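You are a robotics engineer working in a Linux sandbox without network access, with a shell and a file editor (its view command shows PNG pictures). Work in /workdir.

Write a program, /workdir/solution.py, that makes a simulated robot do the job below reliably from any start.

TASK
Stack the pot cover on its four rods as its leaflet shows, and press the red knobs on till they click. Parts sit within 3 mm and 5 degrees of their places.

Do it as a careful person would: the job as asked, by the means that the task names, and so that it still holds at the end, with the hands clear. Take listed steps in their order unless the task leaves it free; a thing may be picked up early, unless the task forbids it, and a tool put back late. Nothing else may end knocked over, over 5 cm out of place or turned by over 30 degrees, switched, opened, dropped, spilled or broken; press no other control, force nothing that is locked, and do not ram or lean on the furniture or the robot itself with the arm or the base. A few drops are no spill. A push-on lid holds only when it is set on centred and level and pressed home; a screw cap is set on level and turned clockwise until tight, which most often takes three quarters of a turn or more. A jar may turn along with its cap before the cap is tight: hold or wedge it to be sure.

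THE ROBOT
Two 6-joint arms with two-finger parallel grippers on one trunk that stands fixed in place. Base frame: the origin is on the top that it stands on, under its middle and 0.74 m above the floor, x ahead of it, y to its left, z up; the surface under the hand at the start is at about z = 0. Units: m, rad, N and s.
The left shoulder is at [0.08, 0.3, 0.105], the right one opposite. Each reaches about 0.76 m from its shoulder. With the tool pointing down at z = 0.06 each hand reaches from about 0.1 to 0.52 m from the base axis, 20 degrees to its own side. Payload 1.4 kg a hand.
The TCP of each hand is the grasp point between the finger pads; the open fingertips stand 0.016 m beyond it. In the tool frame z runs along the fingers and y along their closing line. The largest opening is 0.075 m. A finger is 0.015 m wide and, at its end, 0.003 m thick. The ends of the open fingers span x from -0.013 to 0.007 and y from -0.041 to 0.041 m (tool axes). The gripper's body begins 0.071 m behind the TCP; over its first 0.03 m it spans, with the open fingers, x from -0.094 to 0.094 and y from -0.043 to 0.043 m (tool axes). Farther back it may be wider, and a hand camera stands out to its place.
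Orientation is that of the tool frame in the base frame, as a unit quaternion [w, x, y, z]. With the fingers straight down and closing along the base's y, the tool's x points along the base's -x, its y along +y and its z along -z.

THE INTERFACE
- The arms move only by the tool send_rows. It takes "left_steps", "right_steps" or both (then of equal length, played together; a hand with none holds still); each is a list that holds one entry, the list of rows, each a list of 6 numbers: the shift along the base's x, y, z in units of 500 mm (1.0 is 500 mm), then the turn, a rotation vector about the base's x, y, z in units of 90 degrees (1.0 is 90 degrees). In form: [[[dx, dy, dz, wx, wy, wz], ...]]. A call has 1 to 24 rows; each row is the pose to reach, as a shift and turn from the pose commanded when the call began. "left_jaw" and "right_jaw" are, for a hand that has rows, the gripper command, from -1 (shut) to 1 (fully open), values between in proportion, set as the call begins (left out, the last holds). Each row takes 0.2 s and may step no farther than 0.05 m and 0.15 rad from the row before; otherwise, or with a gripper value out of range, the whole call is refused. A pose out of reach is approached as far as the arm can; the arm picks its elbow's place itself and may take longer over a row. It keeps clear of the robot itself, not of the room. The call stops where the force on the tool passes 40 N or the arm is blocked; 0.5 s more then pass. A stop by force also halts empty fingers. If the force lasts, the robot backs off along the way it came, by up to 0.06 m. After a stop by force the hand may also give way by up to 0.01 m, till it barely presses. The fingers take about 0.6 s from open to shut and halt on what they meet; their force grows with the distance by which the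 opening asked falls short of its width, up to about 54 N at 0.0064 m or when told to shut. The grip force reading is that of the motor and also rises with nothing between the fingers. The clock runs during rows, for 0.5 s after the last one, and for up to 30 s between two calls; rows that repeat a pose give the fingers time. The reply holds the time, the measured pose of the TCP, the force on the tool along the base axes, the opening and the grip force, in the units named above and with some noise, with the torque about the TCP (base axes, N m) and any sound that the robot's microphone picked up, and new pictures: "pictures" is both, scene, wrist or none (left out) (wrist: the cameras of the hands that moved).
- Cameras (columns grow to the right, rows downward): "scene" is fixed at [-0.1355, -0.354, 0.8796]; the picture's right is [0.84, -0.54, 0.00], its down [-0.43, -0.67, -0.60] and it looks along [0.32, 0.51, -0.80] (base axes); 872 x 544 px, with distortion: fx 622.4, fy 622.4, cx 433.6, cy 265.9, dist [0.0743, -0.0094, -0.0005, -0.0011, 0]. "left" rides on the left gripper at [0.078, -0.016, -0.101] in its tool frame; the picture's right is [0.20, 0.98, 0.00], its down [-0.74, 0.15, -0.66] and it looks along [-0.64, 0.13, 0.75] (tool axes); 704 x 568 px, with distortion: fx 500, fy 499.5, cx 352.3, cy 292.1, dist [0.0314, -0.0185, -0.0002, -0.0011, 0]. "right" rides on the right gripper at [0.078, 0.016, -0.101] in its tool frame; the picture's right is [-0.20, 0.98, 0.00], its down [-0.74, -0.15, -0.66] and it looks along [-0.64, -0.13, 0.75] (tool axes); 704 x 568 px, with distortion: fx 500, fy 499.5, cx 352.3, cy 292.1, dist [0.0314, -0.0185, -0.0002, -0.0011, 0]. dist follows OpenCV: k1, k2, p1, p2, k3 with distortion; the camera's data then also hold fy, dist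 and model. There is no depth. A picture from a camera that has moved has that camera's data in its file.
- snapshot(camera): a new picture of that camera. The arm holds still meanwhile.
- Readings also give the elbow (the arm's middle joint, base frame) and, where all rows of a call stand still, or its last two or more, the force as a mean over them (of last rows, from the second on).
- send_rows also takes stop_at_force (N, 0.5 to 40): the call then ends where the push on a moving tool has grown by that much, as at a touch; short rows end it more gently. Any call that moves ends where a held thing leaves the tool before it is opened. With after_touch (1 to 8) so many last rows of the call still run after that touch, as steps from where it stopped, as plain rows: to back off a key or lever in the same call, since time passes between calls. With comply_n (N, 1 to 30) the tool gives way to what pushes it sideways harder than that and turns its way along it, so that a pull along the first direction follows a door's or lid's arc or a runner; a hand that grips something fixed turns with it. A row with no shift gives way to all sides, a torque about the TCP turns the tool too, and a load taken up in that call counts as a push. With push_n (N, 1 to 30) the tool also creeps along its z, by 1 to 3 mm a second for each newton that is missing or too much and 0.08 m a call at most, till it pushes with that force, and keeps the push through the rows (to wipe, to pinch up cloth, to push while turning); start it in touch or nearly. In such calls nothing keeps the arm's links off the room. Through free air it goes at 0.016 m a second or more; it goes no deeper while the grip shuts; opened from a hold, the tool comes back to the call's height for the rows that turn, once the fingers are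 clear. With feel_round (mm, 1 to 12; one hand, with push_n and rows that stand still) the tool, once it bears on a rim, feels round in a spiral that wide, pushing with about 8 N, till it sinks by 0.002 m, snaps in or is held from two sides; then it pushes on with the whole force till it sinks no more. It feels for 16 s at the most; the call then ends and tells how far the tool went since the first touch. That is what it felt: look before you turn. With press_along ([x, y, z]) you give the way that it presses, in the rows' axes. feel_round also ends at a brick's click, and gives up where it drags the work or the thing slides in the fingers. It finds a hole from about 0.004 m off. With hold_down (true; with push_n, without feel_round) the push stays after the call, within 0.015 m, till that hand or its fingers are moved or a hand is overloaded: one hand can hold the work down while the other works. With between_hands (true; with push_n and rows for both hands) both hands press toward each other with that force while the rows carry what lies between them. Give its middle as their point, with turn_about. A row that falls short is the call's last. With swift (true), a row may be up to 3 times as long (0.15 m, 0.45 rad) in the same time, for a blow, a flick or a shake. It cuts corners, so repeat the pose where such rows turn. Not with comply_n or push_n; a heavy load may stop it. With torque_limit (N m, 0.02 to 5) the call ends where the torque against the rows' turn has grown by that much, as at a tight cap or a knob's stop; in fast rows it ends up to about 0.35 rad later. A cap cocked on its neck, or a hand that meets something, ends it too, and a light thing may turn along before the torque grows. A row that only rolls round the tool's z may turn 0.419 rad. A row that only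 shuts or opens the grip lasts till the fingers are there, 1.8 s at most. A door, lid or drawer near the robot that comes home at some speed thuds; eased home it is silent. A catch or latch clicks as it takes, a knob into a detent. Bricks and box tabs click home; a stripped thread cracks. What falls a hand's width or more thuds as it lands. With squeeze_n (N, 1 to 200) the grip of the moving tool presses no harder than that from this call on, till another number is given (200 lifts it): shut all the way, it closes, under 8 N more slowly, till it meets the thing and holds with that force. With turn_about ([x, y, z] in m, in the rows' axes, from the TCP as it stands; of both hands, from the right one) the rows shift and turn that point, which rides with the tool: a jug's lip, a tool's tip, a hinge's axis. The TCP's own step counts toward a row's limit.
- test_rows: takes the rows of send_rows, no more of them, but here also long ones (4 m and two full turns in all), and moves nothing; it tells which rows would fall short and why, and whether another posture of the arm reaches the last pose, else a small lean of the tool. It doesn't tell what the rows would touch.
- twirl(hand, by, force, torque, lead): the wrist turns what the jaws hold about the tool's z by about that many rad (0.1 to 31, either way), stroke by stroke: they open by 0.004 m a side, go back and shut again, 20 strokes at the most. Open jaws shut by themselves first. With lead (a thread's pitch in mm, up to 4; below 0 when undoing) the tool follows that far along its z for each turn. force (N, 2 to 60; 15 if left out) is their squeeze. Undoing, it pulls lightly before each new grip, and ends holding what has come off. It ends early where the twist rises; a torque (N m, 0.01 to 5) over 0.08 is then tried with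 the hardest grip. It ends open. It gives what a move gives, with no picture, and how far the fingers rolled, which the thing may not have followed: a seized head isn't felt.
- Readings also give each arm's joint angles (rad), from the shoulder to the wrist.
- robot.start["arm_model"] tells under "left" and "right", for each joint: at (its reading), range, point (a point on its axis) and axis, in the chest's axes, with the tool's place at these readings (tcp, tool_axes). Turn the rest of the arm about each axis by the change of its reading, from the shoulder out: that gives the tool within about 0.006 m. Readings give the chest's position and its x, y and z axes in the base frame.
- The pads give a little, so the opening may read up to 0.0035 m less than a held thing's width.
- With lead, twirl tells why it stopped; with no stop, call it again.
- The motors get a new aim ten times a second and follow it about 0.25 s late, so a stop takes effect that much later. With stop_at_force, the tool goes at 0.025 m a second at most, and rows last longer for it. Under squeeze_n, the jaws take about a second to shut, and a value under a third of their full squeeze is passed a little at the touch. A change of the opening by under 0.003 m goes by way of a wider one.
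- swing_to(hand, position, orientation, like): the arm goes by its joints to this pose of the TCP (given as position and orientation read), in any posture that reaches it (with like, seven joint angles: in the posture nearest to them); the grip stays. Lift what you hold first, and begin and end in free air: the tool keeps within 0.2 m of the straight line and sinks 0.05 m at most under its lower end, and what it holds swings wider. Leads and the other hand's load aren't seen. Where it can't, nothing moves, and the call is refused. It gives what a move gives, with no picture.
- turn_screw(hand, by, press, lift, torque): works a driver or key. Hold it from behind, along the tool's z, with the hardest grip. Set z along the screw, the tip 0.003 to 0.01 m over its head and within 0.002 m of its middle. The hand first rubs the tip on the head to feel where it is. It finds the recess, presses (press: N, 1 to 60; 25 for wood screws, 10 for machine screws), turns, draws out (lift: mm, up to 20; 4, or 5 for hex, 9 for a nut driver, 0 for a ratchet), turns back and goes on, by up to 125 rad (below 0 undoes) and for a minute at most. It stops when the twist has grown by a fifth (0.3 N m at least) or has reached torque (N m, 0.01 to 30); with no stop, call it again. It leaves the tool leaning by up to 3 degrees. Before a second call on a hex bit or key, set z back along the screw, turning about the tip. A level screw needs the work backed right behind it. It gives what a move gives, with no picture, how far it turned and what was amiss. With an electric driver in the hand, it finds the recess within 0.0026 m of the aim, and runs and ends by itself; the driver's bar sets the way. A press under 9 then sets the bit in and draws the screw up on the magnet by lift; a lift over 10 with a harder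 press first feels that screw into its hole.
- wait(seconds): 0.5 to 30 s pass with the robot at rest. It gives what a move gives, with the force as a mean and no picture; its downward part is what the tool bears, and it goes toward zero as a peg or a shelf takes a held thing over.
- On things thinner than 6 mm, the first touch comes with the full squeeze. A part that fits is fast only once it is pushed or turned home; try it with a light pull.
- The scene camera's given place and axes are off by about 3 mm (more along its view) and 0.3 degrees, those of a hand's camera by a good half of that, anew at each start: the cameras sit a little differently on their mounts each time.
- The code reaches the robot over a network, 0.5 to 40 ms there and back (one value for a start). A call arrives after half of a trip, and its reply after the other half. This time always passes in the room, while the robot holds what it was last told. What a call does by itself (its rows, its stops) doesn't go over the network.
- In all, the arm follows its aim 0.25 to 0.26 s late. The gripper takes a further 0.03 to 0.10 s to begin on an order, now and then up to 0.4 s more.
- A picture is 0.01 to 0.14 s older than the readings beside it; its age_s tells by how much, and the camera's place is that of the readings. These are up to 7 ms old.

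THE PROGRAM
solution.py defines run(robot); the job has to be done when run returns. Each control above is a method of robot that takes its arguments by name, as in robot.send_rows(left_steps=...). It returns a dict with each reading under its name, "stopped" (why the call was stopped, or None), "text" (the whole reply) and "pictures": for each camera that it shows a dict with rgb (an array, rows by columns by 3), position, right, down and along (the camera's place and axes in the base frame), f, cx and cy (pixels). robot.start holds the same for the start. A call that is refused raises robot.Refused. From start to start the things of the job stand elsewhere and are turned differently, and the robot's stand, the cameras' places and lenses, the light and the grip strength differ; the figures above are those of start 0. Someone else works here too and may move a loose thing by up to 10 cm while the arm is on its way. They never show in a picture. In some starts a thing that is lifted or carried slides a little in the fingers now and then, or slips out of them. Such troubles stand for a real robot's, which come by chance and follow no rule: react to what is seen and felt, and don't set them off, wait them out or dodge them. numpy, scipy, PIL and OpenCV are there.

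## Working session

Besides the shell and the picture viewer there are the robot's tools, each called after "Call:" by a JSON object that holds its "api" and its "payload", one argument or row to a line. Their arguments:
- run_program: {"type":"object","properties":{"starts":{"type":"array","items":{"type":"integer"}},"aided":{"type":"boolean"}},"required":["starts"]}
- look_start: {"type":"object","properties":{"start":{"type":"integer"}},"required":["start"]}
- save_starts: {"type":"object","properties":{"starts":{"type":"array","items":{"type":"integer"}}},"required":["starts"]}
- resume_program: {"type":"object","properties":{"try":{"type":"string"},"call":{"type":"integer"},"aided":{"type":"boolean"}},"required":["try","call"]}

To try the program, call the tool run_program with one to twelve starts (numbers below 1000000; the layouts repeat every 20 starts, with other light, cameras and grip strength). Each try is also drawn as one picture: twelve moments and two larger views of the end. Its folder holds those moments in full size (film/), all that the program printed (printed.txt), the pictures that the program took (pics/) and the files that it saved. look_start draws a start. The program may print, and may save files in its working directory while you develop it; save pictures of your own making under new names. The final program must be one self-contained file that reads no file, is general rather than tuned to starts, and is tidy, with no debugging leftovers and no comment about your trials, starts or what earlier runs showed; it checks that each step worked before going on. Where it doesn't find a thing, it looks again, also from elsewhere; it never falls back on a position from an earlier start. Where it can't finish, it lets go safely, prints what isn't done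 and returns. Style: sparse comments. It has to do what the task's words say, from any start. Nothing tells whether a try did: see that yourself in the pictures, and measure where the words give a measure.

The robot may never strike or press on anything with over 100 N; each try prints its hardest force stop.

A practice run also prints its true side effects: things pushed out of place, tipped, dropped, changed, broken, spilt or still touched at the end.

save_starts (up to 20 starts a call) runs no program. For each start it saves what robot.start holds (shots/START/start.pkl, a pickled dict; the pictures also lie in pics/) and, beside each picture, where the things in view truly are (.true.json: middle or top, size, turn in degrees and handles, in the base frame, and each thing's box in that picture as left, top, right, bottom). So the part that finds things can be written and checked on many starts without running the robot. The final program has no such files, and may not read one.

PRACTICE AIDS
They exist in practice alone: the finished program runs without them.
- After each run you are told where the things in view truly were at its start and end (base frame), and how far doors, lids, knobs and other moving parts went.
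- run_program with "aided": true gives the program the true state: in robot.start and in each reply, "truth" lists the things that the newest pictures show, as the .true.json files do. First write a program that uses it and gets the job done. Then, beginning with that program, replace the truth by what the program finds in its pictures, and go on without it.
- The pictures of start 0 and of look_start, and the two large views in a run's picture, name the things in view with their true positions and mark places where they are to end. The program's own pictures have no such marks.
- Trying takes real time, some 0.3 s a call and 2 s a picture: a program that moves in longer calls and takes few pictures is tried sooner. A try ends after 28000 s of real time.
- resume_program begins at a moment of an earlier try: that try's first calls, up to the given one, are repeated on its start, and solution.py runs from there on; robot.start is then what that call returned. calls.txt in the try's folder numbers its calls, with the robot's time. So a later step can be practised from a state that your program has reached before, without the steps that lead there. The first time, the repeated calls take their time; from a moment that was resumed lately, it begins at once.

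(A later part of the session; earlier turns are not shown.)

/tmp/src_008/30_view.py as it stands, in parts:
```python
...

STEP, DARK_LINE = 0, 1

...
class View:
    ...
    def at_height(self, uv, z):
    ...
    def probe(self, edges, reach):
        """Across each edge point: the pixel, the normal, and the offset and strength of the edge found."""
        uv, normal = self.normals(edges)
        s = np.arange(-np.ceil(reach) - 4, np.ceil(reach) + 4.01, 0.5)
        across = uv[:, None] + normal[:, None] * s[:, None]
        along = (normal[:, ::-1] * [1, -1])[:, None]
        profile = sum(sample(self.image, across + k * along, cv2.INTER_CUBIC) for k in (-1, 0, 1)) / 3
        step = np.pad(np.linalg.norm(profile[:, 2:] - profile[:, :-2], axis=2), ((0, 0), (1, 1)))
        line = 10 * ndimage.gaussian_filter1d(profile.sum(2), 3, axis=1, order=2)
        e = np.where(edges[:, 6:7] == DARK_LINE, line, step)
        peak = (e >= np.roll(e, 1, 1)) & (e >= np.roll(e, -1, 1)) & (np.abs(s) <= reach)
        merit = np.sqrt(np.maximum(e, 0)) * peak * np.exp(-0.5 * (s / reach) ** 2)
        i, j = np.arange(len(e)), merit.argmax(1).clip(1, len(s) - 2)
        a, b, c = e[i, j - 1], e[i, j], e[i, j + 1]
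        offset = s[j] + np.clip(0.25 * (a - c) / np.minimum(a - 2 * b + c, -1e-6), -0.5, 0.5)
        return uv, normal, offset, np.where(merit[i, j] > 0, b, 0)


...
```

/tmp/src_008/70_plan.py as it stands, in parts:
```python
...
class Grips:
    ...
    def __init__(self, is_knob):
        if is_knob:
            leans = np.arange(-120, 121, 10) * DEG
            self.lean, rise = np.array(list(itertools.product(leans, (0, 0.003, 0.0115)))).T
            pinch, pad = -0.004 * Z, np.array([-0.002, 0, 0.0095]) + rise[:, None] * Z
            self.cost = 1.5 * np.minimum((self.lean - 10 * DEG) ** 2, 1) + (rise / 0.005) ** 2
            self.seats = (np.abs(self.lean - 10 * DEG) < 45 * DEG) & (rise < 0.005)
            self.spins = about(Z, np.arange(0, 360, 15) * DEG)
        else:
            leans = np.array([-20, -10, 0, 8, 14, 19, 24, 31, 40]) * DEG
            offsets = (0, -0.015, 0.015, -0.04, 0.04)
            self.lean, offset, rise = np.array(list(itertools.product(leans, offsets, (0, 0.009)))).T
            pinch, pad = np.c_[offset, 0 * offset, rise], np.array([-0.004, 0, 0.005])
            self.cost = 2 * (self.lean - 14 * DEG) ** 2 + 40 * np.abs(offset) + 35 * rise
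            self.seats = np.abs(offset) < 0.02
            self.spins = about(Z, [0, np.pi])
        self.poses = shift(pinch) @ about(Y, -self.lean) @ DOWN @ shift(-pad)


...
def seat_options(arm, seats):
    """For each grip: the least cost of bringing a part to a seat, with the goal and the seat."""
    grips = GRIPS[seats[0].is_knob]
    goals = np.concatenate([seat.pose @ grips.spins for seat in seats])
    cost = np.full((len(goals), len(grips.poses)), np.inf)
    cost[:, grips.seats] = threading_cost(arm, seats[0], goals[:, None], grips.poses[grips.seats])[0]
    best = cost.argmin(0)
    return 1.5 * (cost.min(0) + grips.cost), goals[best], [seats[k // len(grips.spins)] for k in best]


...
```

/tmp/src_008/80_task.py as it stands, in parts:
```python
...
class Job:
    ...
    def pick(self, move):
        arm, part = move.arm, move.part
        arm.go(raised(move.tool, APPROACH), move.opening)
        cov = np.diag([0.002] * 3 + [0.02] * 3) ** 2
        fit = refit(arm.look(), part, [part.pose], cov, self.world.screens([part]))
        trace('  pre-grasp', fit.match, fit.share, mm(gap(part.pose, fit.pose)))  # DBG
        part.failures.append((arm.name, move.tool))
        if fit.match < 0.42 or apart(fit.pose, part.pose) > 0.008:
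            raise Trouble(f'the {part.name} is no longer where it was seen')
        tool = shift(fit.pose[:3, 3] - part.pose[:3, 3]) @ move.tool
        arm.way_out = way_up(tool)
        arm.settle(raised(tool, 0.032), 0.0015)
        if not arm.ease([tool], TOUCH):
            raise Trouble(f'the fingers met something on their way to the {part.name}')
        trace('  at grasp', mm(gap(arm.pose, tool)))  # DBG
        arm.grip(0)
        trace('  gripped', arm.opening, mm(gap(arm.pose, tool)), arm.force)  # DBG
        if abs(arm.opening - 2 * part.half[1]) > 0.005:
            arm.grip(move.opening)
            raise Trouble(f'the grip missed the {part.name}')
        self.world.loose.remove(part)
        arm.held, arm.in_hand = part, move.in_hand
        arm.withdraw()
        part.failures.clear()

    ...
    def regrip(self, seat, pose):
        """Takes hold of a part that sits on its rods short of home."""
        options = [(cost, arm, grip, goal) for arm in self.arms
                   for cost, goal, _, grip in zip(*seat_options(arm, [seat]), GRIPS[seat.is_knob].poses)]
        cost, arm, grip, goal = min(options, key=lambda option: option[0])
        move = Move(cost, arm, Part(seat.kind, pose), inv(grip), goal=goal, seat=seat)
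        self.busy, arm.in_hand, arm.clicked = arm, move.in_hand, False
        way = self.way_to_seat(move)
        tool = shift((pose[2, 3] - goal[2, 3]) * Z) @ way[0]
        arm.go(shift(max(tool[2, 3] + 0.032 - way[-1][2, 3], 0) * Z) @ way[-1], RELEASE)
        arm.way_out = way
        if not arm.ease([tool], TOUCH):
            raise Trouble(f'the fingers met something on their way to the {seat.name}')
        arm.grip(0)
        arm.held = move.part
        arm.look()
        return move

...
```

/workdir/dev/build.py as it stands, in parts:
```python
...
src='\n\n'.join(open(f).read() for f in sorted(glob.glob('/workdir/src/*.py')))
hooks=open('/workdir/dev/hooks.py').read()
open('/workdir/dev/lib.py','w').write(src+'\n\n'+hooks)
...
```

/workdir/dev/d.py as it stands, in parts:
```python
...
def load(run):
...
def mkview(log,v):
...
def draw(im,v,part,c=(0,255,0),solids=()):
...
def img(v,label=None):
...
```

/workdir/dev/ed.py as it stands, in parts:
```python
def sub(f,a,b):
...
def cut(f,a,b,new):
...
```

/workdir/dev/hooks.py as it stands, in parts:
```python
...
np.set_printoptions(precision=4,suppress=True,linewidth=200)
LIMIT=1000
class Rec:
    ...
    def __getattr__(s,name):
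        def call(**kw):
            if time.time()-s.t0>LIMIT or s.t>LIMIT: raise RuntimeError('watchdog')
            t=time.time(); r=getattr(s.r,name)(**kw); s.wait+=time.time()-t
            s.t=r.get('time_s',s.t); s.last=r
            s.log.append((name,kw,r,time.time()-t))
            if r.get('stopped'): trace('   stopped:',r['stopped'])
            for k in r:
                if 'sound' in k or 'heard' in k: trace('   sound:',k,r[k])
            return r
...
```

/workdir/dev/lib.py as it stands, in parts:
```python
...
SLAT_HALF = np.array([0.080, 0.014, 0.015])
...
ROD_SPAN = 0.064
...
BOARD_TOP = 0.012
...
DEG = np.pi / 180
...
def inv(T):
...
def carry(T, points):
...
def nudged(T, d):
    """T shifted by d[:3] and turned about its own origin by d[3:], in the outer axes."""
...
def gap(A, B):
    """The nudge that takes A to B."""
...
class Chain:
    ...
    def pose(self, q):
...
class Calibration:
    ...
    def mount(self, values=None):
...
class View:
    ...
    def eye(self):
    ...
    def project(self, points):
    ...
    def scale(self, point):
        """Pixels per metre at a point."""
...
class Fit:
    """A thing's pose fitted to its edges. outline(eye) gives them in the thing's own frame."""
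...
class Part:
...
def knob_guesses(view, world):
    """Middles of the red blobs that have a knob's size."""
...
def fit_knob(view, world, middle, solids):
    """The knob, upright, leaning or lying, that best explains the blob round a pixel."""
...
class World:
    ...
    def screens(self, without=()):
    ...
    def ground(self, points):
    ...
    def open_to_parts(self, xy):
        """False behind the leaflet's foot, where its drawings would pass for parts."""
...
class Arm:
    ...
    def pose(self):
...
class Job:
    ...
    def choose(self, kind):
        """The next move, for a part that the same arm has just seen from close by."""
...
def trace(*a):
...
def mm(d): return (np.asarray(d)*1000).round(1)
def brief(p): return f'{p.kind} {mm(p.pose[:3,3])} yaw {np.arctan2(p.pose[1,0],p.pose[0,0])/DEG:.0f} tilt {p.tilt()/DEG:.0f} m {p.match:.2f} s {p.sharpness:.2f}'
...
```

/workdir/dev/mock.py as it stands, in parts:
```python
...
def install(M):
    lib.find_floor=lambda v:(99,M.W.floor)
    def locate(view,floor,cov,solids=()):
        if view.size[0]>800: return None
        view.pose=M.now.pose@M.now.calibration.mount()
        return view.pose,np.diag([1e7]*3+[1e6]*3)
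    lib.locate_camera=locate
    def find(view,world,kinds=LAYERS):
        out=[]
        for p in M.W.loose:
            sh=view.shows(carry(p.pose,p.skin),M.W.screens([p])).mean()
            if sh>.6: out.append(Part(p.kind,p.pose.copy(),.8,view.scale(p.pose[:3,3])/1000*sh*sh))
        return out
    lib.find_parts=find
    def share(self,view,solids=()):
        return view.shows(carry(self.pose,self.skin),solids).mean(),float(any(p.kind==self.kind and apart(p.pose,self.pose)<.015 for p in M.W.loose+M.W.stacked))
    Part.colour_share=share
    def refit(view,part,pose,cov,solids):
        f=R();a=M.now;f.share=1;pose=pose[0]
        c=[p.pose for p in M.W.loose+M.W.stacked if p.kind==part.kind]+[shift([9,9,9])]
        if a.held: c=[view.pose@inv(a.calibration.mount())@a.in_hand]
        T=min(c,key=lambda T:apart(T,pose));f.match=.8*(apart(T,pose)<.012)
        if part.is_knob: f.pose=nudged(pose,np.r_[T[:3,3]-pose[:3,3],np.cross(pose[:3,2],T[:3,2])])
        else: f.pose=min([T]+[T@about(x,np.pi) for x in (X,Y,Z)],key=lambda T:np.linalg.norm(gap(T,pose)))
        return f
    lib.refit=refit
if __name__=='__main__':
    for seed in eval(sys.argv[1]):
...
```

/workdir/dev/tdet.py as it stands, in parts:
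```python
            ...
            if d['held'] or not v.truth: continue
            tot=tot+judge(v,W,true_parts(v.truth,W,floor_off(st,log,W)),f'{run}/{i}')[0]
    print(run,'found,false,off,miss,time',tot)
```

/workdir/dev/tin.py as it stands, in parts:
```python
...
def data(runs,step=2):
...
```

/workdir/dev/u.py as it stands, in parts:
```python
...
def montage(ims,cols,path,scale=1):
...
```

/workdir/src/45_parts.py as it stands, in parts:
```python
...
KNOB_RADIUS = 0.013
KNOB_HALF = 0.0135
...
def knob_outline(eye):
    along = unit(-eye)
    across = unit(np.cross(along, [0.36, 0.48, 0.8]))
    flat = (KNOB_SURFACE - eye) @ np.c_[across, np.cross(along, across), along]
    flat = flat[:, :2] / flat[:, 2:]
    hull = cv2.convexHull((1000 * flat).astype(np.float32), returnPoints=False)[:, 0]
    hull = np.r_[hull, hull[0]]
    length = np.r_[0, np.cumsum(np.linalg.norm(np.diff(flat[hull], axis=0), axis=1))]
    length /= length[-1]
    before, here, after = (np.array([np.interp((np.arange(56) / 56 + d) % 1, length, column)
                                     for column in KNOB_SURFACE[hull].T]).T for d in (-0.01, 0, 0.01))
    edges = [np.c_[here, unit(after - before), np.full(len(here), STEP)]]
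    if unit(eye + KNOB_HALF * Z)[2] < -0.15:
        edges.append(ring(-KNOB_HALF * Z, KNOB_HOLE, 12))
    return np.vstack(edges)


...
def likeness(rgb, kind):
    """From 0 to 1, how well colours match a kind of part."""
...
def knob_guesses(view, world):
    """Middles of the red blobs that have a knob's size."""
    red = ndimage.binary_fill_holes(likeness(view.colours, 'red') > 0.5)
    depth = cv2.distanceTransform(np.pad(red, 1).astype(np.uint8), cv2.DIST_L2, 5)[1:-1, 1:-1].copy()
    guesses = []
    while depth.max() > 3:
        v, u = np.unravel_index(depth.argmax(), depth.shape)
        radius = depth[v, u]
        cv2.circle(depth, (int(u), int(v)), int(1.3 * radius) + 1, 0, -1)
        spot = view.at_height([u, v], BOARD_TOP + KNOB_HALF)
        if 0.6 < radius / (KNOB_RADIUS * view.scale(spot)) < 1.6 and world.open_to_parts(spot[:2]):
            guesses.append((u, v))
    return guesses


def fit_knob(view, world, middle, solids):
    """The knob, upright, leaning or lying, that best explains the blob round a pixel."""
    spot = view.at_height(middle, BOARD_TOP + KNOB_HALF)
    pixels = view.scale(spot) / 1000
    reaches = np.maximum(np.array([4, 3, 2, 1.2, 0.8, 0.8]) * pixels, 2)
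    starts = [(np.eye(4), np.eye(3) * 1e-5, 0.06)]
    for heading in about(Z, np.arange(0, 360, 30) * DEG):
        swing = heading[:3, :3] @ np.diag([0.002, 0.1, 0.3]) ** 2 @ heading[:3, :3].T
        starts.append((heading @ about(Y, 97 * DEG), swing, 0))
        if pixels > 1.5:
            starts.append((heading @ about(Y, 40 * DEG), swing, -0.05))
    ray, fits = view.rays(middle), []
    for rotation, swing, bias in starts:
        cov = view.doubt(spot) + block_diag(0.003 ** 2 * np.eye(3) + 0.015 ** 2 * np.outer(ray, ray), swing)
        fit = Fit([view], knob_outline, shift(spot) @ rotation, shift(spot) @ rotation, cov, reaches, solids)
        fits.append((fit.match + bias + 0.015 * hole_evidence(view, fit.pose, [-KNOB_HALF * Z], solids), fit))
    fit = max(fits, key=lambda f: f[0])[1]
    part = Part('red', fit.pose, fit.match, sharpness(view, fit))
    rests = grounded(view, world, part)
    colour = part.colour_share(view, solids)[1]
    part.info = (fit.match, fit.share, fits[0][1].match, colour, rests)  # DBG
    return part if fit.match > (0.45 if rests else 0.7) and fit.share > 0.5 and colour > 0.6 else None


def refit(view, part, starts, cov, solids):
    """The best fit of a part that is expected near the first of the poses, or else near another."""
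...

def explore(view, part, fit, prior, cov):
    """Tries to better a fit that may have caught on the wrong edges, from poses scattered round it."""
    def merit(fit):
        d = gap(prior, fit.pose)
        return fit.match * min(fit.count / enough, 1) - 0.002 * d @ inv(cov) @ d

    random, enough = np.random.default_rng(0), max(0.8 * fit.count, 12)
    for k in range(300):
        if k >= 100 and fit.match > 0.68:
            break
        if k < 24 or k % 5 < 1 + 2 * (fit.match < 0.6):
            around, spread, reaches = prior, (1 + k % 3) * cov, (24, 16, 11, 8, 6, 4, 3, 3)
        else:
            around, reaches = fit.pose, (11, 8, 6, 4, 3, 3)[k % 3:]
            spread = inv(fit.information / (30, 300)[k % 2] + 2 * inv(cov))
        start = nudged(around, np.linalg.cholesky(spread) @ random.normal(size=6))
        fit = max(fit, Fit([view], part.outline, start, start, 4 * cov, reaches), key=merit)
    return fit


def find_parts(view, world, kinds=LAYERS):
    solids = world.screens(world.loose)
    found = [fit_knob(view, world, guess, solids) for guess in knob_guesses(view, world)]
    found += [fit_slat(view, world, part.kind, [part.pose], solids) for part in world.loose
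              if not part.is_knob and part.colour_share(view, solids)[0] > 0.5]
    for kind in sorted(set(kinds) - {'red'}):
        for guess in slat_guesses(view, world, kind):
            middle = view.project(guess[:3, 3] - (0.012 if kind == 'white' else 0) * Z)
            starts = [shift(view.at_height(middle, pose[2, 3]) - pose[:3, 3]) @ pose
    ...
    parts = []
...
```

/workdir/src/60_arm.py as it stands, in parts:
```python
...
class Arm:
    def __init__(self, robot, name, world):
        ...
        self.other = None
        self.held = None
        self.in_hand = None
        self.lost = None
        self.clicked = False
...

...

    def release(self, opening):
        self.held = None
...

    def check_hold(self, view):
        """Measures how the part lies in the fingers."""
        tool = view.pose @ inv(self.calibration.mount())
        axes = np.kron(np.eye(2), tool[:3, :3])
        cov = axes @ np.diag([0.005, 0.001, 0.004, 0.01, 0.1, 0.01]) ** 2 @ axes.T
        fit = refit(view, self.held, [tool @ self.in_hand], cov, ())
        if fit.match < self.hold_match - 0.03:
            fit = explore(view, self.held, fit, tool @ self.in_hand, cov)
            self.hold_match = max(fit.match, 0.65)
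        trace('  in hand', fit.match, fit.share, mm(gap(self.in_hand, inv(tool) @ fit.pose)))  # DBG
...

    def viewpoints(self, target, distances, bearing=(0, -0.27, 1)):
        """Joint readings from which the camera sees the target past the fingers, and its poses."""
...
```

```bash
cd /workdir/dev && python3 - <<'E'
from ed import *
cut('45_parts.py','def explore(','def find_parts(','''def fit_held(view, part, tool, in_hand, usual_match):
    """Fits a part between the pads. Where that is worse than usual, it tries poses that a slide could give."""
    def merit(fit):
        d = gap(prior, fit.pose)
        return fit.match * min(fit.count / enough, 1) - 0.002 * d @ inv(slide) @ d

    axes, prior = np.kron(np.eye(2), tool[:3, :3]), tool @ in_hand
    slide, loose = (axes @ np.diag([0.005 * k, 0.001, 0.004 * k, 0.004, 0.1 * k, 0.004]) ** 2 @ axes.T for k in (1, 5))
    fit = Fit([view], part.outline, prior, prior, slide, (6, 4, 3, 3))
    if fit.match > usual_match - 0.03:
        return fit
    random, enough = np.random.default_rng(0), max(0.8 * fit.count, 12)
    for k in range(250):
        if k >= 100 and fit.match > 0.68:
            break
        if k < 24 or k % 5 < 1 + 2 * (fit.match < 0.68):
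            around, spread, reaches = prior, (1 + k % 3) * slide, (24, 16, 11, 8, 6, 4, 3, 3)
        else:
            around, reaches = fit.pose, (11, 8, 6, 4, 3, 3)[k % 3:]
            spread = inv(fit.information / (30, 300)[k % 2] + 2 * inv(slide))
        start = nudged(around, np.linalg.cholesky(spread) @ random.normal(size=6))
        fit = max(fit, Fit([view], part.outline, start, prior, loose, reaches), key=merit)
    return fit


''')
cut('60_arm.py','    def check_hold(self, view):','    def viewpoints(','''    def check_hold(self, view):
        """Measures how the part lies in the fingers."""
        tool = view.pose @ inv(self.calibration.mount())
        fit = fit_held(view, self.held, tool, self.in_hand, self.hold_match)
        trace('  in hand', fit.match, fit.share, mm(gap(self.in_hand, inv(tool) @ fit.pose)))  # DBG
        if fit.match > 0.45:
            self.in_hand, self.hold_match = inv(tool) @ fit.pose, max(fit.match, 0.68)

''')
sub('60_arm.py','''    def release(self, opening):''','''    def hold(self, part, in_hand):
        self.held, self.in_hand, self.hold_match = part, in_hand, np.inf

    def release(self, opening):''')
sub('60_arm.py','''        self.held = None
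        self.in_hand = None
''','''        self.held = self.in_hand = self.hold_match = None
''')
sub('80_task.py','arm.held, arm.in_hand = part, move.in_hand','arm.hold(part, move.in_hand)')
sub('80_task.py','arm.held = move.part','arm.hold(move.part, move.in_hand)')
E
python3 build.py; ./par.sh dev/tin.py 007 008;  ./par.sh dev/tdet.py 008 shots
```

```text
007 12 yellow 0.81 [ 0.6  0.  -1.1  0.2  5.3 -0.3] 1.2s 1.3s
007 16 yellow 0.83 [ 0.6  0.  -1.1  0.4  5.2 -0.1] 1.1s 1.3s
007 20 blue 0.72 [ 0.7  0.  -1.   0.2  6.5  0.4] 1.3s 2.1s
007 24 blue 0.66 [ 0.6  0.2 -1.  -0.   2.3 -3.5] 3.7s 3.9s
007 30 white 0.8 [ 0.4 -0.  -1.   1.   6.7  1.5] 1.1s 1.2s 
      from [  3.9   0.2 -16.2] m 0.79 [ 1.7  0.2 -0.7 -4.2 -8.1 -1.8]
007 40 white 0.8 [ 0.5 -0.  -0.8 -0.1  5.2  0.7] 1.3s 1.4s
007 44 red 0.87 [-1.4 -0.3  2.7  0.2 37.6 -0.1] 0.9s 0.9s
007 48 red 0.89 [-0.2  0.   0.3  0.1  8.8 -0. ] 1.0s 0.9s
007 50 red 0.77 [ 0.1 -0.  -0.1 -0.  22.9  0. ] 0.9s 1.0s
007 54 red 0.83 [-0.2  0.   0.3 -0.1  8.2  0. ] 1.0s 0.9s
007 58 red 0.92 [-0.  -0.   0.   0.   0.5  0. ] 1.1s 1.0s
007 60 red 0.91 [ 0.  -0.  -0.  -0.  -4.3 -0. ] 0.9s 0.9s 
      from [   1.6    3.6 -124.7] m 0.93 [  -0.3   -0.3    0.8   -6.9 -243.8    0.5] 
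      from [  8.5  -4.6 -47.4] m 0.93 [  -0.2   -0.2    0.7    8.4 -248.    -2.7]
bad 3 of 60
008 10 yellow 0.68 [ 0.6 -0.  -1.2  0.8  4.6  2.1] 3.6s 3.0s
008 16 yellow 0.91 [  1.4   0.    0.7  -0.6 -29.1   0.8] 1.0s 1.0s 
      from [  6.7   0.8 175. ] m 0.84 [  1.8  -0.1  -0.6  -2.5 -12.1   5.4]
008 20 yellow 0.82 [ 0.7  0.1 -1.2  0.1  4.9 -2.5] 1.2s 1.2s
008 24 blue 0.77 [ 0.8  0.  -1.1  0.9  6.3 -1.9] 1.3s 1.3s
008 30 blue 0.78 [ 0.9  0.  -1.2 -0.7  6.  -2. ] 1.2s 1.3s
008 34 white 0.75 [ 0.6  0.  -1.1  0.6  5.3 -2. ] 1.4s 1.8s
008 42 white 0.84 [ 2.3 -0.8 -3.3 -1.9 20.6 -6. ] 1.4s 1.3s
008 44 white 0.83 [ 2.2 -0.8 -3.2 -1.3 20.6 -6.1] 1.4s 1.3s
008 46 white 0.83 [ 2.2 -0.8 -3.2 -1.4 21.5 -6.6] 1.2s 1.3s
008 48 white 0.82 [ 2.3 -0.8 -3.3 -1.5 21.5 -6.8] 1.4s 1.3s
008 52 red 0.79 [-0.   0.   0.1 -0.1  3.2  0. ] 1.0s 0.9s
008 62 red 0.81 [ 0.   0.  -0.  -0.  -2.2  0. ] 0.9s 0.9s
008 68 red 0.91 [-0.  -0.   0.  -0.  -1.2  0. ] 0.9s 0.8s
008 72 red 0.75 [-0.2  0.1  0.3 -0.1  5.3 -0. ] 0.8s 0.9s
bad 1 of 70
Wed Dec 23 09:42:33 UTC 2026
008/21 OFF white [ 214.5 -202.8   27.6] yaw -1 tilt 4 m 0.76 s 0.48 d=[-9.4 -7.6  0.6] true tilt 0 [  0.76   0.73   3.77 -15.82   1.     1.  ]
008/23 MISS red [128.8   4.8  12. ] tilt 105 share 1.00 px 2.9
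008/36 MISS red [128.8   4.8  12. ] tilt 105 share 1.00 px 1.6
008/40 OFF white [145.  511.5  15. ] yaw 91 tilt 0 m 0.93 s 1.83 d=[ 2.2  2.7 -0. ] true tilt 180 [ 0.93  1.   18.52  0.    0.96  1.  ]
008/41 OFF white [145.  510.   15.1] yaw 92 tilt 0 m 0.77 s 0.69 d=[2.1 1.2 0.1] true tilt 180 [ 0.77  0.52 10.    0.    0.99  1.  ]
008/54 MISS red [128.8   4.8  12. ] tilt 105 share 1.00 px 1.9
008/61 OFF red [428.  -84.3  25.1] yaw -31 tilt 97 m 0.47 s 0.59 d=[-12.8   3.9  -0.9] true tilt 0 [0.47 0.61 0.08 1.   1.  ]
008 found,false,off,miss,time [63.      0.      4.      3.     51.7987]
2 MISS white [395.8 312.9  27. ] tilt 0 share 0.87 px 0.6
9 MISS white [ 424.3 -487.1   26. ] tilt 10 share 1.00 px 0.7
13 OFF blue [183.8 162.3  19.7] yaw 92 tilt 13 m 0.78 s 0.18 d=[2.2 2.9 4.7] true tilt 0 [0.78 0.58 5.96 0.   1.   1.  ]
14 OFF yellow [180.6 101.9  14.9] yaw 93 tilt 0 m 0.68 s 0.54 d=[-7.  -1.9 -5.1] true tilt 26 [ 0.68  1.   12.01 -2.32  1.    1.  ]
15 MISS white [340.1 -11.6  27. ] tilt 0 share 1.00 px 0.5
16 MISS yellow [ 383.  -255.4   27. ] tilt 0 share 0.86 px 0.6
16 MISS blue [381.  329.6  27. ] tilt 0 share 0.98 px 0.5
shots found,false,off,miss,time [142.       0.       2.       5.      33.0952]
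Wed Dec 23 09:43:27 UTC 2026
```

```bash
cd /workdir/dev && python3 - <<'E'
from d import *
st,log,views=load('008');ims=[]
for i in (23,36,54,55,56,57):
    v,W=mkview(log,views[i]);u=v.project(np.array([.126,.006,.013]))
    print(i,u,knob_guesses(v,W))
    im=img(v,i)
    for g in knob_guesses(v,W):
        if np.linalg.norm(g-u)<40:
            P=[];old=Part.colour_share
            def cs(s,*a): P.append(s);return old(s,*a)
            Part.colour_share=cs;p=fit_knob(v,W,g,W.screens(W.loose));Part.colour_share=old
            print('  ',p is not None,brief(P[-1]),np.round(P[-1].info,2));draw(im,v,P[-1])
    im=np.pad(im,((100,100),(100,100),(0,0)));x,y=u.astype(int);ims.append(im[y+20:y+180,x+20:x+180])
montage(ims,3,'/tmp/m.png',2.5)
E
```

```text
23 [589.3694 179.1241] [(np.int64(608), np.int64(174)), (np.int64(589), np.int64(345))]
   False red [115.9  -5.2  26.6] yaw -98 tilt 98 m 0.40 s 2.64 [0.4  1.   0.27 1.   0.  ]
36 [144.5884  81.9354] [(np.int64(262), np.int64(16)), (np.int64(542), np.int64(241))]
54 [115.1731  66.2806] [(np.int64(570), np.int64(269))]
55 [370.1827 235.5757] [(np.int64(372), np.int64(240))]
   True red [127.6   7.1  13. ] yaw -170 tilt 99 m 0.75 s 2.23 [0.75 1.   0.39 0.99 1.  ]
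56 [366.9166 272.1293] [(np.int64(366), np.int64(265))]
   True red [125.7   5.8  13.2] yaw -177 tilt 99 m 0.62 s 1.96 [0.62 1.   0.32 1.   1.  ]
57 [353.6557 241.6466] [(np.int64(352), np.int64(233)), (np.int64(649), np.int64(382))]
   True red [125.7   6.7  12.8] yaw -176 tilt 102 m 0.65 s 2.22 [0.65 1.   0.22 1.   1.  ]
```

View /tmp/m.png

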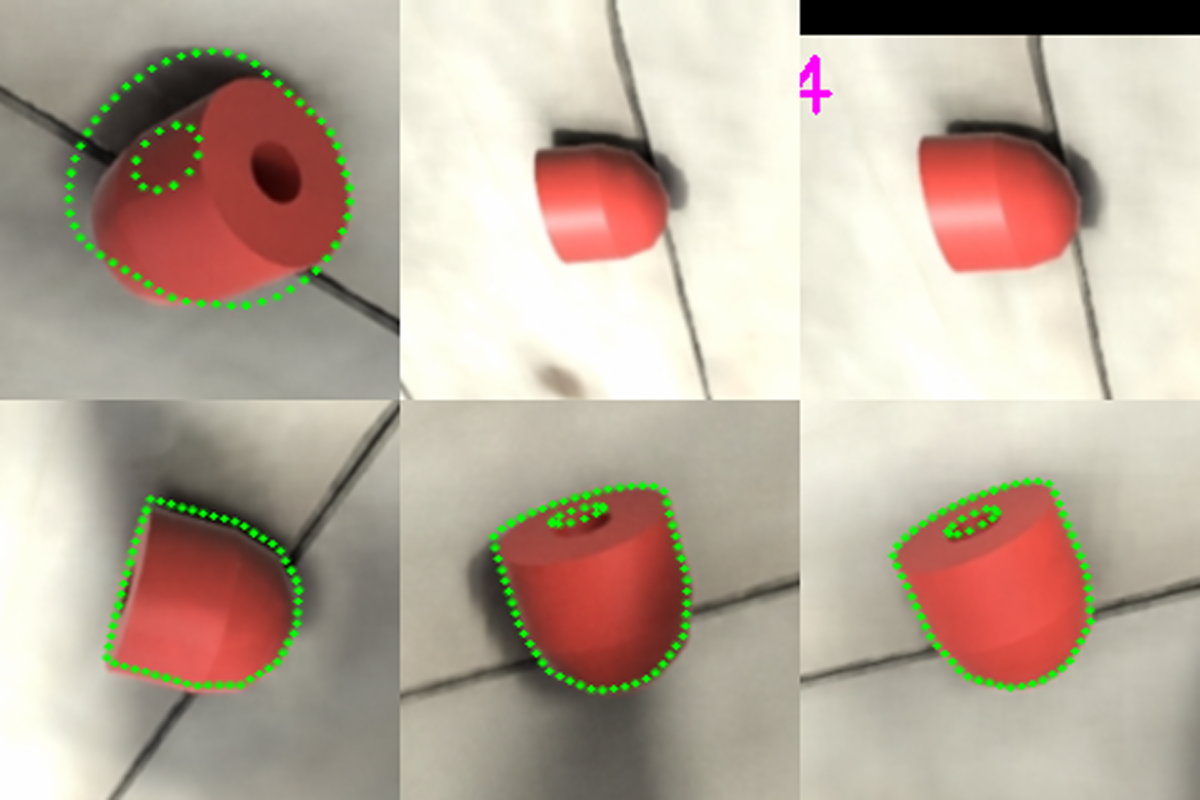

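```bash
cd /workdir/dev && python3 - <<'E'
from ed import *
sub('30_view.py','STEP, DARK_LINE = 0, 1','STEP, DARK_LINE, RED_STEP = range(3)')
sub('30_view.py','''        e = np.where(edges[:, 6:7] == DARK_LINE, line, step)
''','''        redness = (profile[..., 0] - profile[..., 1]) / (profile[..., 0] + profile[..., 1] + 30)
        change = ndimage.gaussian_filter1d(redness, 3, axis=1, order=1) ** 2
        e = np.choose(edges[:, 6:7].astype(int), [step, line, step * change / (change + 0.007 ** 2)])
''')
sub('45_parts.py','np.full(len(here), STEP)','np.full(len(here), RED_STEP)')
sub('45_parts.py','''    red = ndimage.binary_fill_holes(likeness(view.colours, 'red') > 0.5)
''','''    red = (likeness(view.colours, 'red') > 0.5).astype(np.uint8)
    red = ndimage.binary_fill_holes(cv2.morphologyEx(cv2.medianBlur(red, 3), cv2.MORPH_CLOSE, np.ones((9, 9))))
''')
sub('45_parts.py','''    spot = view.at_height(middle, BOARD_TOP + KNOB_HALF)
''','''    spot = view.at_height(middle, world.ground(view.at_height(middle, BOARD_TOP + KNOB_HALF)) + KNOB_HALF)
''')
E
python3 build.py;  ./par.sh dev/tdet.py "008 007" "shots 005 004"; ./par.sh dev/tin.py 007 008 | grep -A3 red
```

```text
008/21 OFF white [ 214.5 -202.8   27.6] yaw -1 tilt 4 m 0.76 s 0.48 d=[-9.4 -7.6  0.6] true tilt 0 [  0.76   0.73   3.77 -15.82   1.     1.  ]
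008/23 MISS red [128.8   4.8  12. ] tilt 105 share 1.00 px 2.9
008/40 OFF white [145.  511.5  15. ] yaw 91 tilt 0 m 0.93 s 1.83 d=[ 2.2  2.7 -0. ] true tilt 180 [ 0.93  1.   18.52  0.    0.96  1.  ]
008/41 OFF white [145.  510.   15.1] yaw 92 tilt 0 m 0.77 s 0.69 d=[2.1 1.2 0.1] true tilt 180 [ 0.77  0.52 10.    0.    0.99  1.  ]
008/61 OFF red [431.4 -85.8  25. ] yaw -31 tilt 97 m 0.49 s 0.58 d=[-9.4  2.4 -1. ] true tilt 0 [0.49 0.61 0.06 1.   1.  ]
008 found,false,off,miss,time [65.      0.      4.      1.     52.4486]
007/10 OFF yellow [209.2  80.4  25.8] yaw 96 tilt 90 m 0.66 s 0.50 d=[-1.8 12.7 -1.2] true tilt 0 [ 0.66  0.52 -6.83  0.    1.    1.  ]
007 found,false,off,miss,time [78.      0.      1.      0.     44.7181]
2 MISS white [395.8 312.9  27. ] tilt 0 share 0.87 px 0.6
9 MISS white [ 424.3 -487.1   26. ] tilt 10 share 1.00 px 0.7
13 OFF blue [183.8 162.3  19.7] yaw 92 tilt 13 m 0.78 s 0.18 d=[2.2 2.9 4.7] true tilt 0 [0.78 0.58 5.96 0.   1.   1.  ]
14 OFF yellow [180.6 101.9  14.9] yaw 93 tilt 0 m 0.68 s 0.54 d=[-7.  -1.9 -5.1] true tilt 26 [ 0.68  1.   12.01 -2.32  1.    1.  ]
15 MISS white [340.1 -11.6  27. ] tilt 0 share 1.00 px 0.5
16 MISS yellow [ 383.  -255.4   27. ] tilt 0 share 0.86 px 0.6
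16 MISS blue [381.  329.6  27. ] tilt 0 share 0.98 px 0.5
shots found,false,off,miss,time [142.       0.       2.       5.      32.8446]
005 found,false,off,miss,time [47.      0.      0.      0.     18.4591]
Traceback (most recent call last):
  File "/workdir/dev/tdet.py", line 46, in <module>
    v,W=mkview(log,d)
        ~~~~~~^^^^^^^
  File "/workdir/dev/d.py", line 9, in mkview
    reply=log[v['call']-1][2]
              ~^^^^^^^^
TypeError: tuple indices must be integers or slices, not str
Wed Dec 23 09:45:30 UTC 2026
007 44 red 0.87 [-1.4 -0.3  2.6  0.2 37.  -0.1] 0.9s 0.8s
007 48 red 0.9 [-0.2 -0.   0.4  0.1  7.9 -0. ] 1.0s 1.0s
007 50 red 0.77 [ 0.  -0.   0.   0.  26.2 -0. ] 0.9s 0.9s 
      from [  -4.2   -2.1 -127.9] m 0.77 [  0.1   0.1  -0.2  -1.8 -26.   -1.3]
007 54 red 0.84 [-0.3 -0.   0.6 -0.1 15.9  0. ] 0.9s 0.8s
007 58 red 0.9 [ 0.1  0.  -0.   0.  -3.   0. ] 0.8s 0.9s
007 60 red 0.92 [  -0.3   -0.3    0.9    0.  -249.8    0. ] 0.9s 0.9s
bad 2 of 60
008 10 yellow 0.68 [ 0.6 -0.  -1.2  0.8  4.6  2.1] 3.5s 2.9s
008 16 yellow 0.91 [  1.4   0.    0.7  -0.6 -29.1   0.8] 1.0s 1.0s 
--
008 52 red 0.82 [-0.1  0.   0.2 -0.1  8.7  0. ] 0.9s 0.8s
008 62 red 0.81 [-0.2  0.1  0.3 -0.   0.9  0. ] 0.8s 0.8s
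008 68 red 0.91 [-0.   0.   0.1 -0.  -1.3  0. ] 0.8s 0.8s
008 72 red 0.75 [-0.3  0.1  0.4 -0.1  5.4 -0. ] 0.8s 0.8s
bad 1 of 70
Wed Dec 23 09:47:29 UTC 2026
```

```bash
cd /workdir/dev && python3 - <<'E'
from tin import *
ims=[]
for run,i,V,a in data(['007','008']):
    if a.held.is_knob:
        a.check_hold(V);im=img(V);T=V.pose@inv(a.calibration.mount())@a.in_hand;draw(im,V,Part('red',T));x,y=V.project(T[:3,3]).astype(int)
        im=im[y-90:y+90,x-90:x+90].copy();cv2.putText(im,f'{run}/{i}',(3,15),0,.5,(255,0,255));ims.append(im)
montage(ims,5,'/tmp/m.png',1.8)
E
```

```text
(no output)
```

View /tmp/m.png

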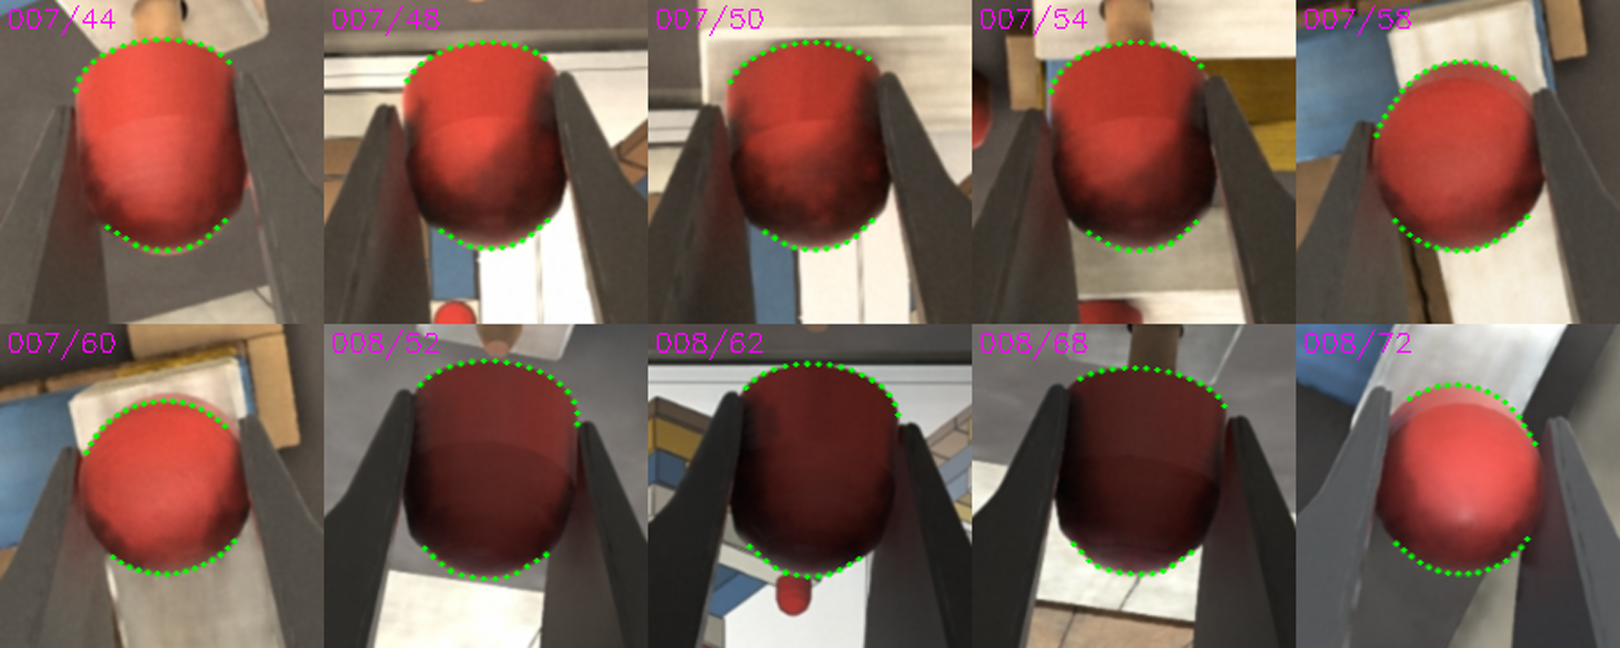

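```bash
cd /workdir/dev && python3 - <<'E'
from ed import *
sub('45_parts.py','''    slide, loose = (axes @ np.diag([0.005 * k, 0.001, 0.004 * k, 0.004, 0.1 * k, 0.004]) ** 2 @ axes.T for k in (1, 5))
''','''    spread = np.array([0.005, 0.001, 0.004, 0.004, 0.06 if part.is_knob else 0.1, 0.004])
    slide, loose = (axes @ np.diag(spread * [k, 1, k, 1, k, 1]) ** 2 @ axes.T for k in (1, 5))
''')
sub('45_parts.py','''            around, spread, reaches = prior,''','''            around, scatter, reaches = prior,''')
sub('45_parts.py','''            spread = inv(fit.information''','''            scatter = inv(fit.information''')
sub('45_parts.py','cholesky(spread)','cholesky(scatter)')
sub('45_parts.py','''        cv2.circle(depth, (int(u), int(v)), int(1.3 * radius) + 1, 0, -1)
        spot = view.at_height([u, v], BOARD_TOP + KNOB_HALF)
        if 0.6 < radius / (KNOB_RADIUS * view.scale(spot)) < 1.6 and world.open_to_parts(spot[:2]):
            guesses.append((u, v))
''','''        cv2.circle(depth, (int(u), int(v)), int(1.3 * radius) + 1, 0, -1)
        spot = view.at_height([u, v], BOARD_TOP + KNOB_HALF)
        expected = KNOB_RADIUS * view.scale(spot)
        if 0.55 < radius / expected < 1.6 and world.open_to_parts(spot[:2]):
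            middle = np.array([u, v])
            for _ in range(3):
                middle = blob[np.linalg.norm(blob - middle, axis=1) < 1.2 * expected].mean(0)
            guesses.append(middle)
''')
sub('45_parts.py','''    guesses = []
    while depth''','''    blob, guesses = np.argwhere(red)[:, ::-1], []
    while depth''')
sub('70_plan.py','''    best = cost.argmin(0)
    return 1.5''','''    if not seats[0].is_knob:
        hole = carry(inv(grips.poses @ arm.calibration.mount()), [[-ROD_SPAN, 0, SLAT_HALF[2]]])[:, 0]
        cost += 0.5 * (hole[:, 1] < -0.55 * hole[:, 2])  # The camera should see the near hole.
    best = cost.argmin(0)
    return 1.5''')
sub('70_plan.py','2 * (self.lean - 14 * DEG) ** 2','2 * (self.lean - 19 * DEG) ** 2')
sub('/workdir/dev/mock.py','    lib.refit=refit','''    lib.refit=refit
    lib.fit_held=lambda view,part,tool,H,m:refit(view,part,[tool@H],None,None)''')
sub('/workdir/dev/hooks.py',"if time.time()-s.t0>LIMIT or s.t>LIMIT:","if time.time()-s.t0>LIMIT or s.t>900:")
sub('/workdir/dev/hooks.py',"LIMIT=1000","LIMIT=1500")
E
python3 build.py dev;  ./par.sh dev/tdet.py "008" "shots" | grep -i "red\|found"; cd ..; timeout 200 python3 dev/mock.py "[5]"
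```

```text
008/23 MISS red [128.8   4.8  12. ] tilt 105 share 1.00 px 2.9
008/61 OFF red [433.3 -86.5  24.8] yaw -31 tilt 96 m 0.52 s 0.57 d=[-7.5  1.7 -1.2] true tilt 0 [0.52 0.61 0.08 0.99 1.  ]
008 found,false,off,miss,time [65.      0.      4.      1.     48.5866]
shots found,false,off,miss,time [142.       0.       2.       5.      30.7602]
5 10 sim 351 cpu 28 pics 67 ['touch -4'] []
```

Call:
{"api": "run_program", "payload": {
  "starts": [25,27],
  "aided": true
}}

```text
start 25: the program ran to its end; ended at 552 s after 237 calls; force stops 0; side effects: none; picture: runs/009_start25/film.png
truly, at the start (base frame, m): yellow slat middle [0.395, 0.125, 0.027], turned 0.0 degrees; yellow slat middle [0.312, -0.213, 0.027], turned 0.0 degrees; blue slat middle [0.444, 0.244, 0.027], turned -28.0 degrees; blue slat middle [0.167, -0.328, 0.02], turned 102.0 degrees; white slat middle [0.156, 0.074, 0.014], turned 93.0 degrees; white slat middle [0.451, -0.444, 0.027], turned -151.0 degrees; post knob middle [0.482, -0.052, 0.026], turned -154.0 degrees; post knob middle [0.134, 0.184, 0.013], turned 121.0 degrees; post knob middle [0.491, -0.168, 0.026], turned -133.0 degrees; post knob middle [0.319, -0.451, 0.026], turned 130.0 degrees; slat board middle [0.36, -0.1, 0.01], turned -90.0 degrees; pot cover floor middle [0.315, -0.1, 0.071], turned -90.0 degrees; pot cover leaflet middle [0.644, -0.107, 0.133], turned -89.0 degrees
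truly, at the end (base frame, m): yellow slat middle [0.378, -0.1, 0.043], turned -90.0 degrees; yellow slat middle [0.25, -0.1, 0.043], turned 90.0 degrees; blue slat middle [0.315, -0.035, 0.073], turned 0.0 degrees; blue slat middle [0.167, -0.328, 0.02], turned 102.0 degrees; white slat middle [0.156, 0.074, 0.014], turned 93.0 degrees; white slat middle [0.451, -0.444, 0.027], turned -151.0 degrees; post knob middle [0.482, -0.052, 0.026], turned -154.0 degrees; post knob middle [0.134, 0.184, 0.013], turned 121.0 degrees; post knob middle [0.491, -0.168, 0.026], turned -133.0 degrees; post knob middle [0.319, -0.451, 0.026], turned 130.0 degrees; pot cover floor middle [0.315, -0.1, 0.071], turned -90.0 degrees; slat board middle [0.36, -0.1, 0.01], turned -90.0 degrees
Trouble: the yellow slat is no longer where it was seen.
Trouble: the yellow slat is not where it was seen.
Trouble: no blue slat was found.
Trouble: the left arm was stopped: stopped in row 11 (left hand): the arm was blocked; the commanded pose is now the measured one.
Trouble: the blue slat is not where it was seen.
Trouble: no blue slat was found.
Trouble: no blue slat was found.
Trouble: no blue slat was found.
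Trouble: no blue slat was found.
Trouble: the left arm was stopped: stopped in row 11 (left hand): the arm was blocked; the commanded pose is now the measured one.
Trouble: no blue slat was found.
Trouble: no blue slat was found.
Trouble: no blue slat was found.
Trouble: no blue slat was found.
Trouble: no blue slat was found.
Trouble: the left arm was stopped: stopped in row 11 (left hand): the arm was blocked; the commanded pose is now the measured one.
Not done: still to be put on: blue slat, white slat, white slat, knob, knob, knob, knob.
real 751 waiting 658 sim 552 calls 237 views 88

start 27: the program ran to its end; ended at 507 s after 305 calls; force stops 1, the hardest at 44 N; side effects: none; picture: runs/009_start27/film.png
truly, at the start (base frame, m): yellow slat middle [0.212, 0.394, 0.027], turned -11.0 degrees; yellow slat middle [0.374, -0.104, 0.027], turned 7.0 degrees; blue slat middle [0.244, 0.531, 0.027], turned -69.0 degrees; blue slat middle [0.167, 0.132, 0.022], turned 120.0 degrees; white slat middle [0.418, 0.39, 0.027], turned 179.0 degrees; white slat middle [0.445, -0.016, 0.027], turned 12.0 degrees; post knob middle [0.169, 0.511, 0.014], turned 116.0 degrees; post knob middle [0.45, 0.18, 0.026], turned -76.0 degrees; post knob middle [0.209, -0.011, 0.026], turned -154.0 degrees; slat board middle [0.36, 0.25, 0.01], turned -90.0 degrees; pot cover floor middle [0.315, 0.25, 0.071], turned -90.0 degrees; pot cover leaflet middle [0.642, 0.27, 0.133], turned -91.0 degrees
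truly, at the end (base frame, m): yellow slat middle [0.378, 0.251, 0.043], turned -89.0 degrees; yellow slat middle [0.251, 0.25, 0.043], turned -90.0 degrees; blue slat middle [0.314, 0.313, 0.073], turned -180.0 degrees; blue slat middle [0.315, 0.186, 0.073], turned -180.0 degrees; white slat middle [0.378, 0.251, 0.103], turned 90.0 degrees; white slat middle [0.25, 0.249, 0.103], turned -90.0 degrees; post knob middle [0.25, 0.314, 0.132], turned 76.0 degrees; post knob middle [0.378, 0.315, 0.132], turned -97.0 degrees; post knob middle [0.251, 0.186, 0.132], turned -169.0 degrees; post knob middle [0.379, 0.187, 0.132], turned 154.0 degrees; pot cover floor middle [0.315, 0.25, 0.071], turned -90.0 degrees; slat board middle [0.36, 0.25, 0.01], turned -90.0 degrees
Trouble: the left arm fell short.
Trouble: the left arm fell short.
Trouble: the left arm fell short.
Trouble: the left arm fell short.
Trouble: the left arm fell short.
Trouble: the left arm fell short.
Trouble: the left arm fell short.
Trouble: the left arm fell short.
Trouble: the left arm fell short.
Trouble: the left arm fell short.
Trouble: the white slat has shifted too far in the fingers.
Trouble: the left arm was stopped: stopped in row 15 (left hand): the force on the tool passed its limit at 44 N (the readings are from after the stop); the commanded pose is now the measured one.
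Trouble: no clear way for the left arm.
Trouble: the knob does not go over the rod tips.
The pot cover is stacked.
real 911 waiting 814 sim 507 calls 305 views 73
```

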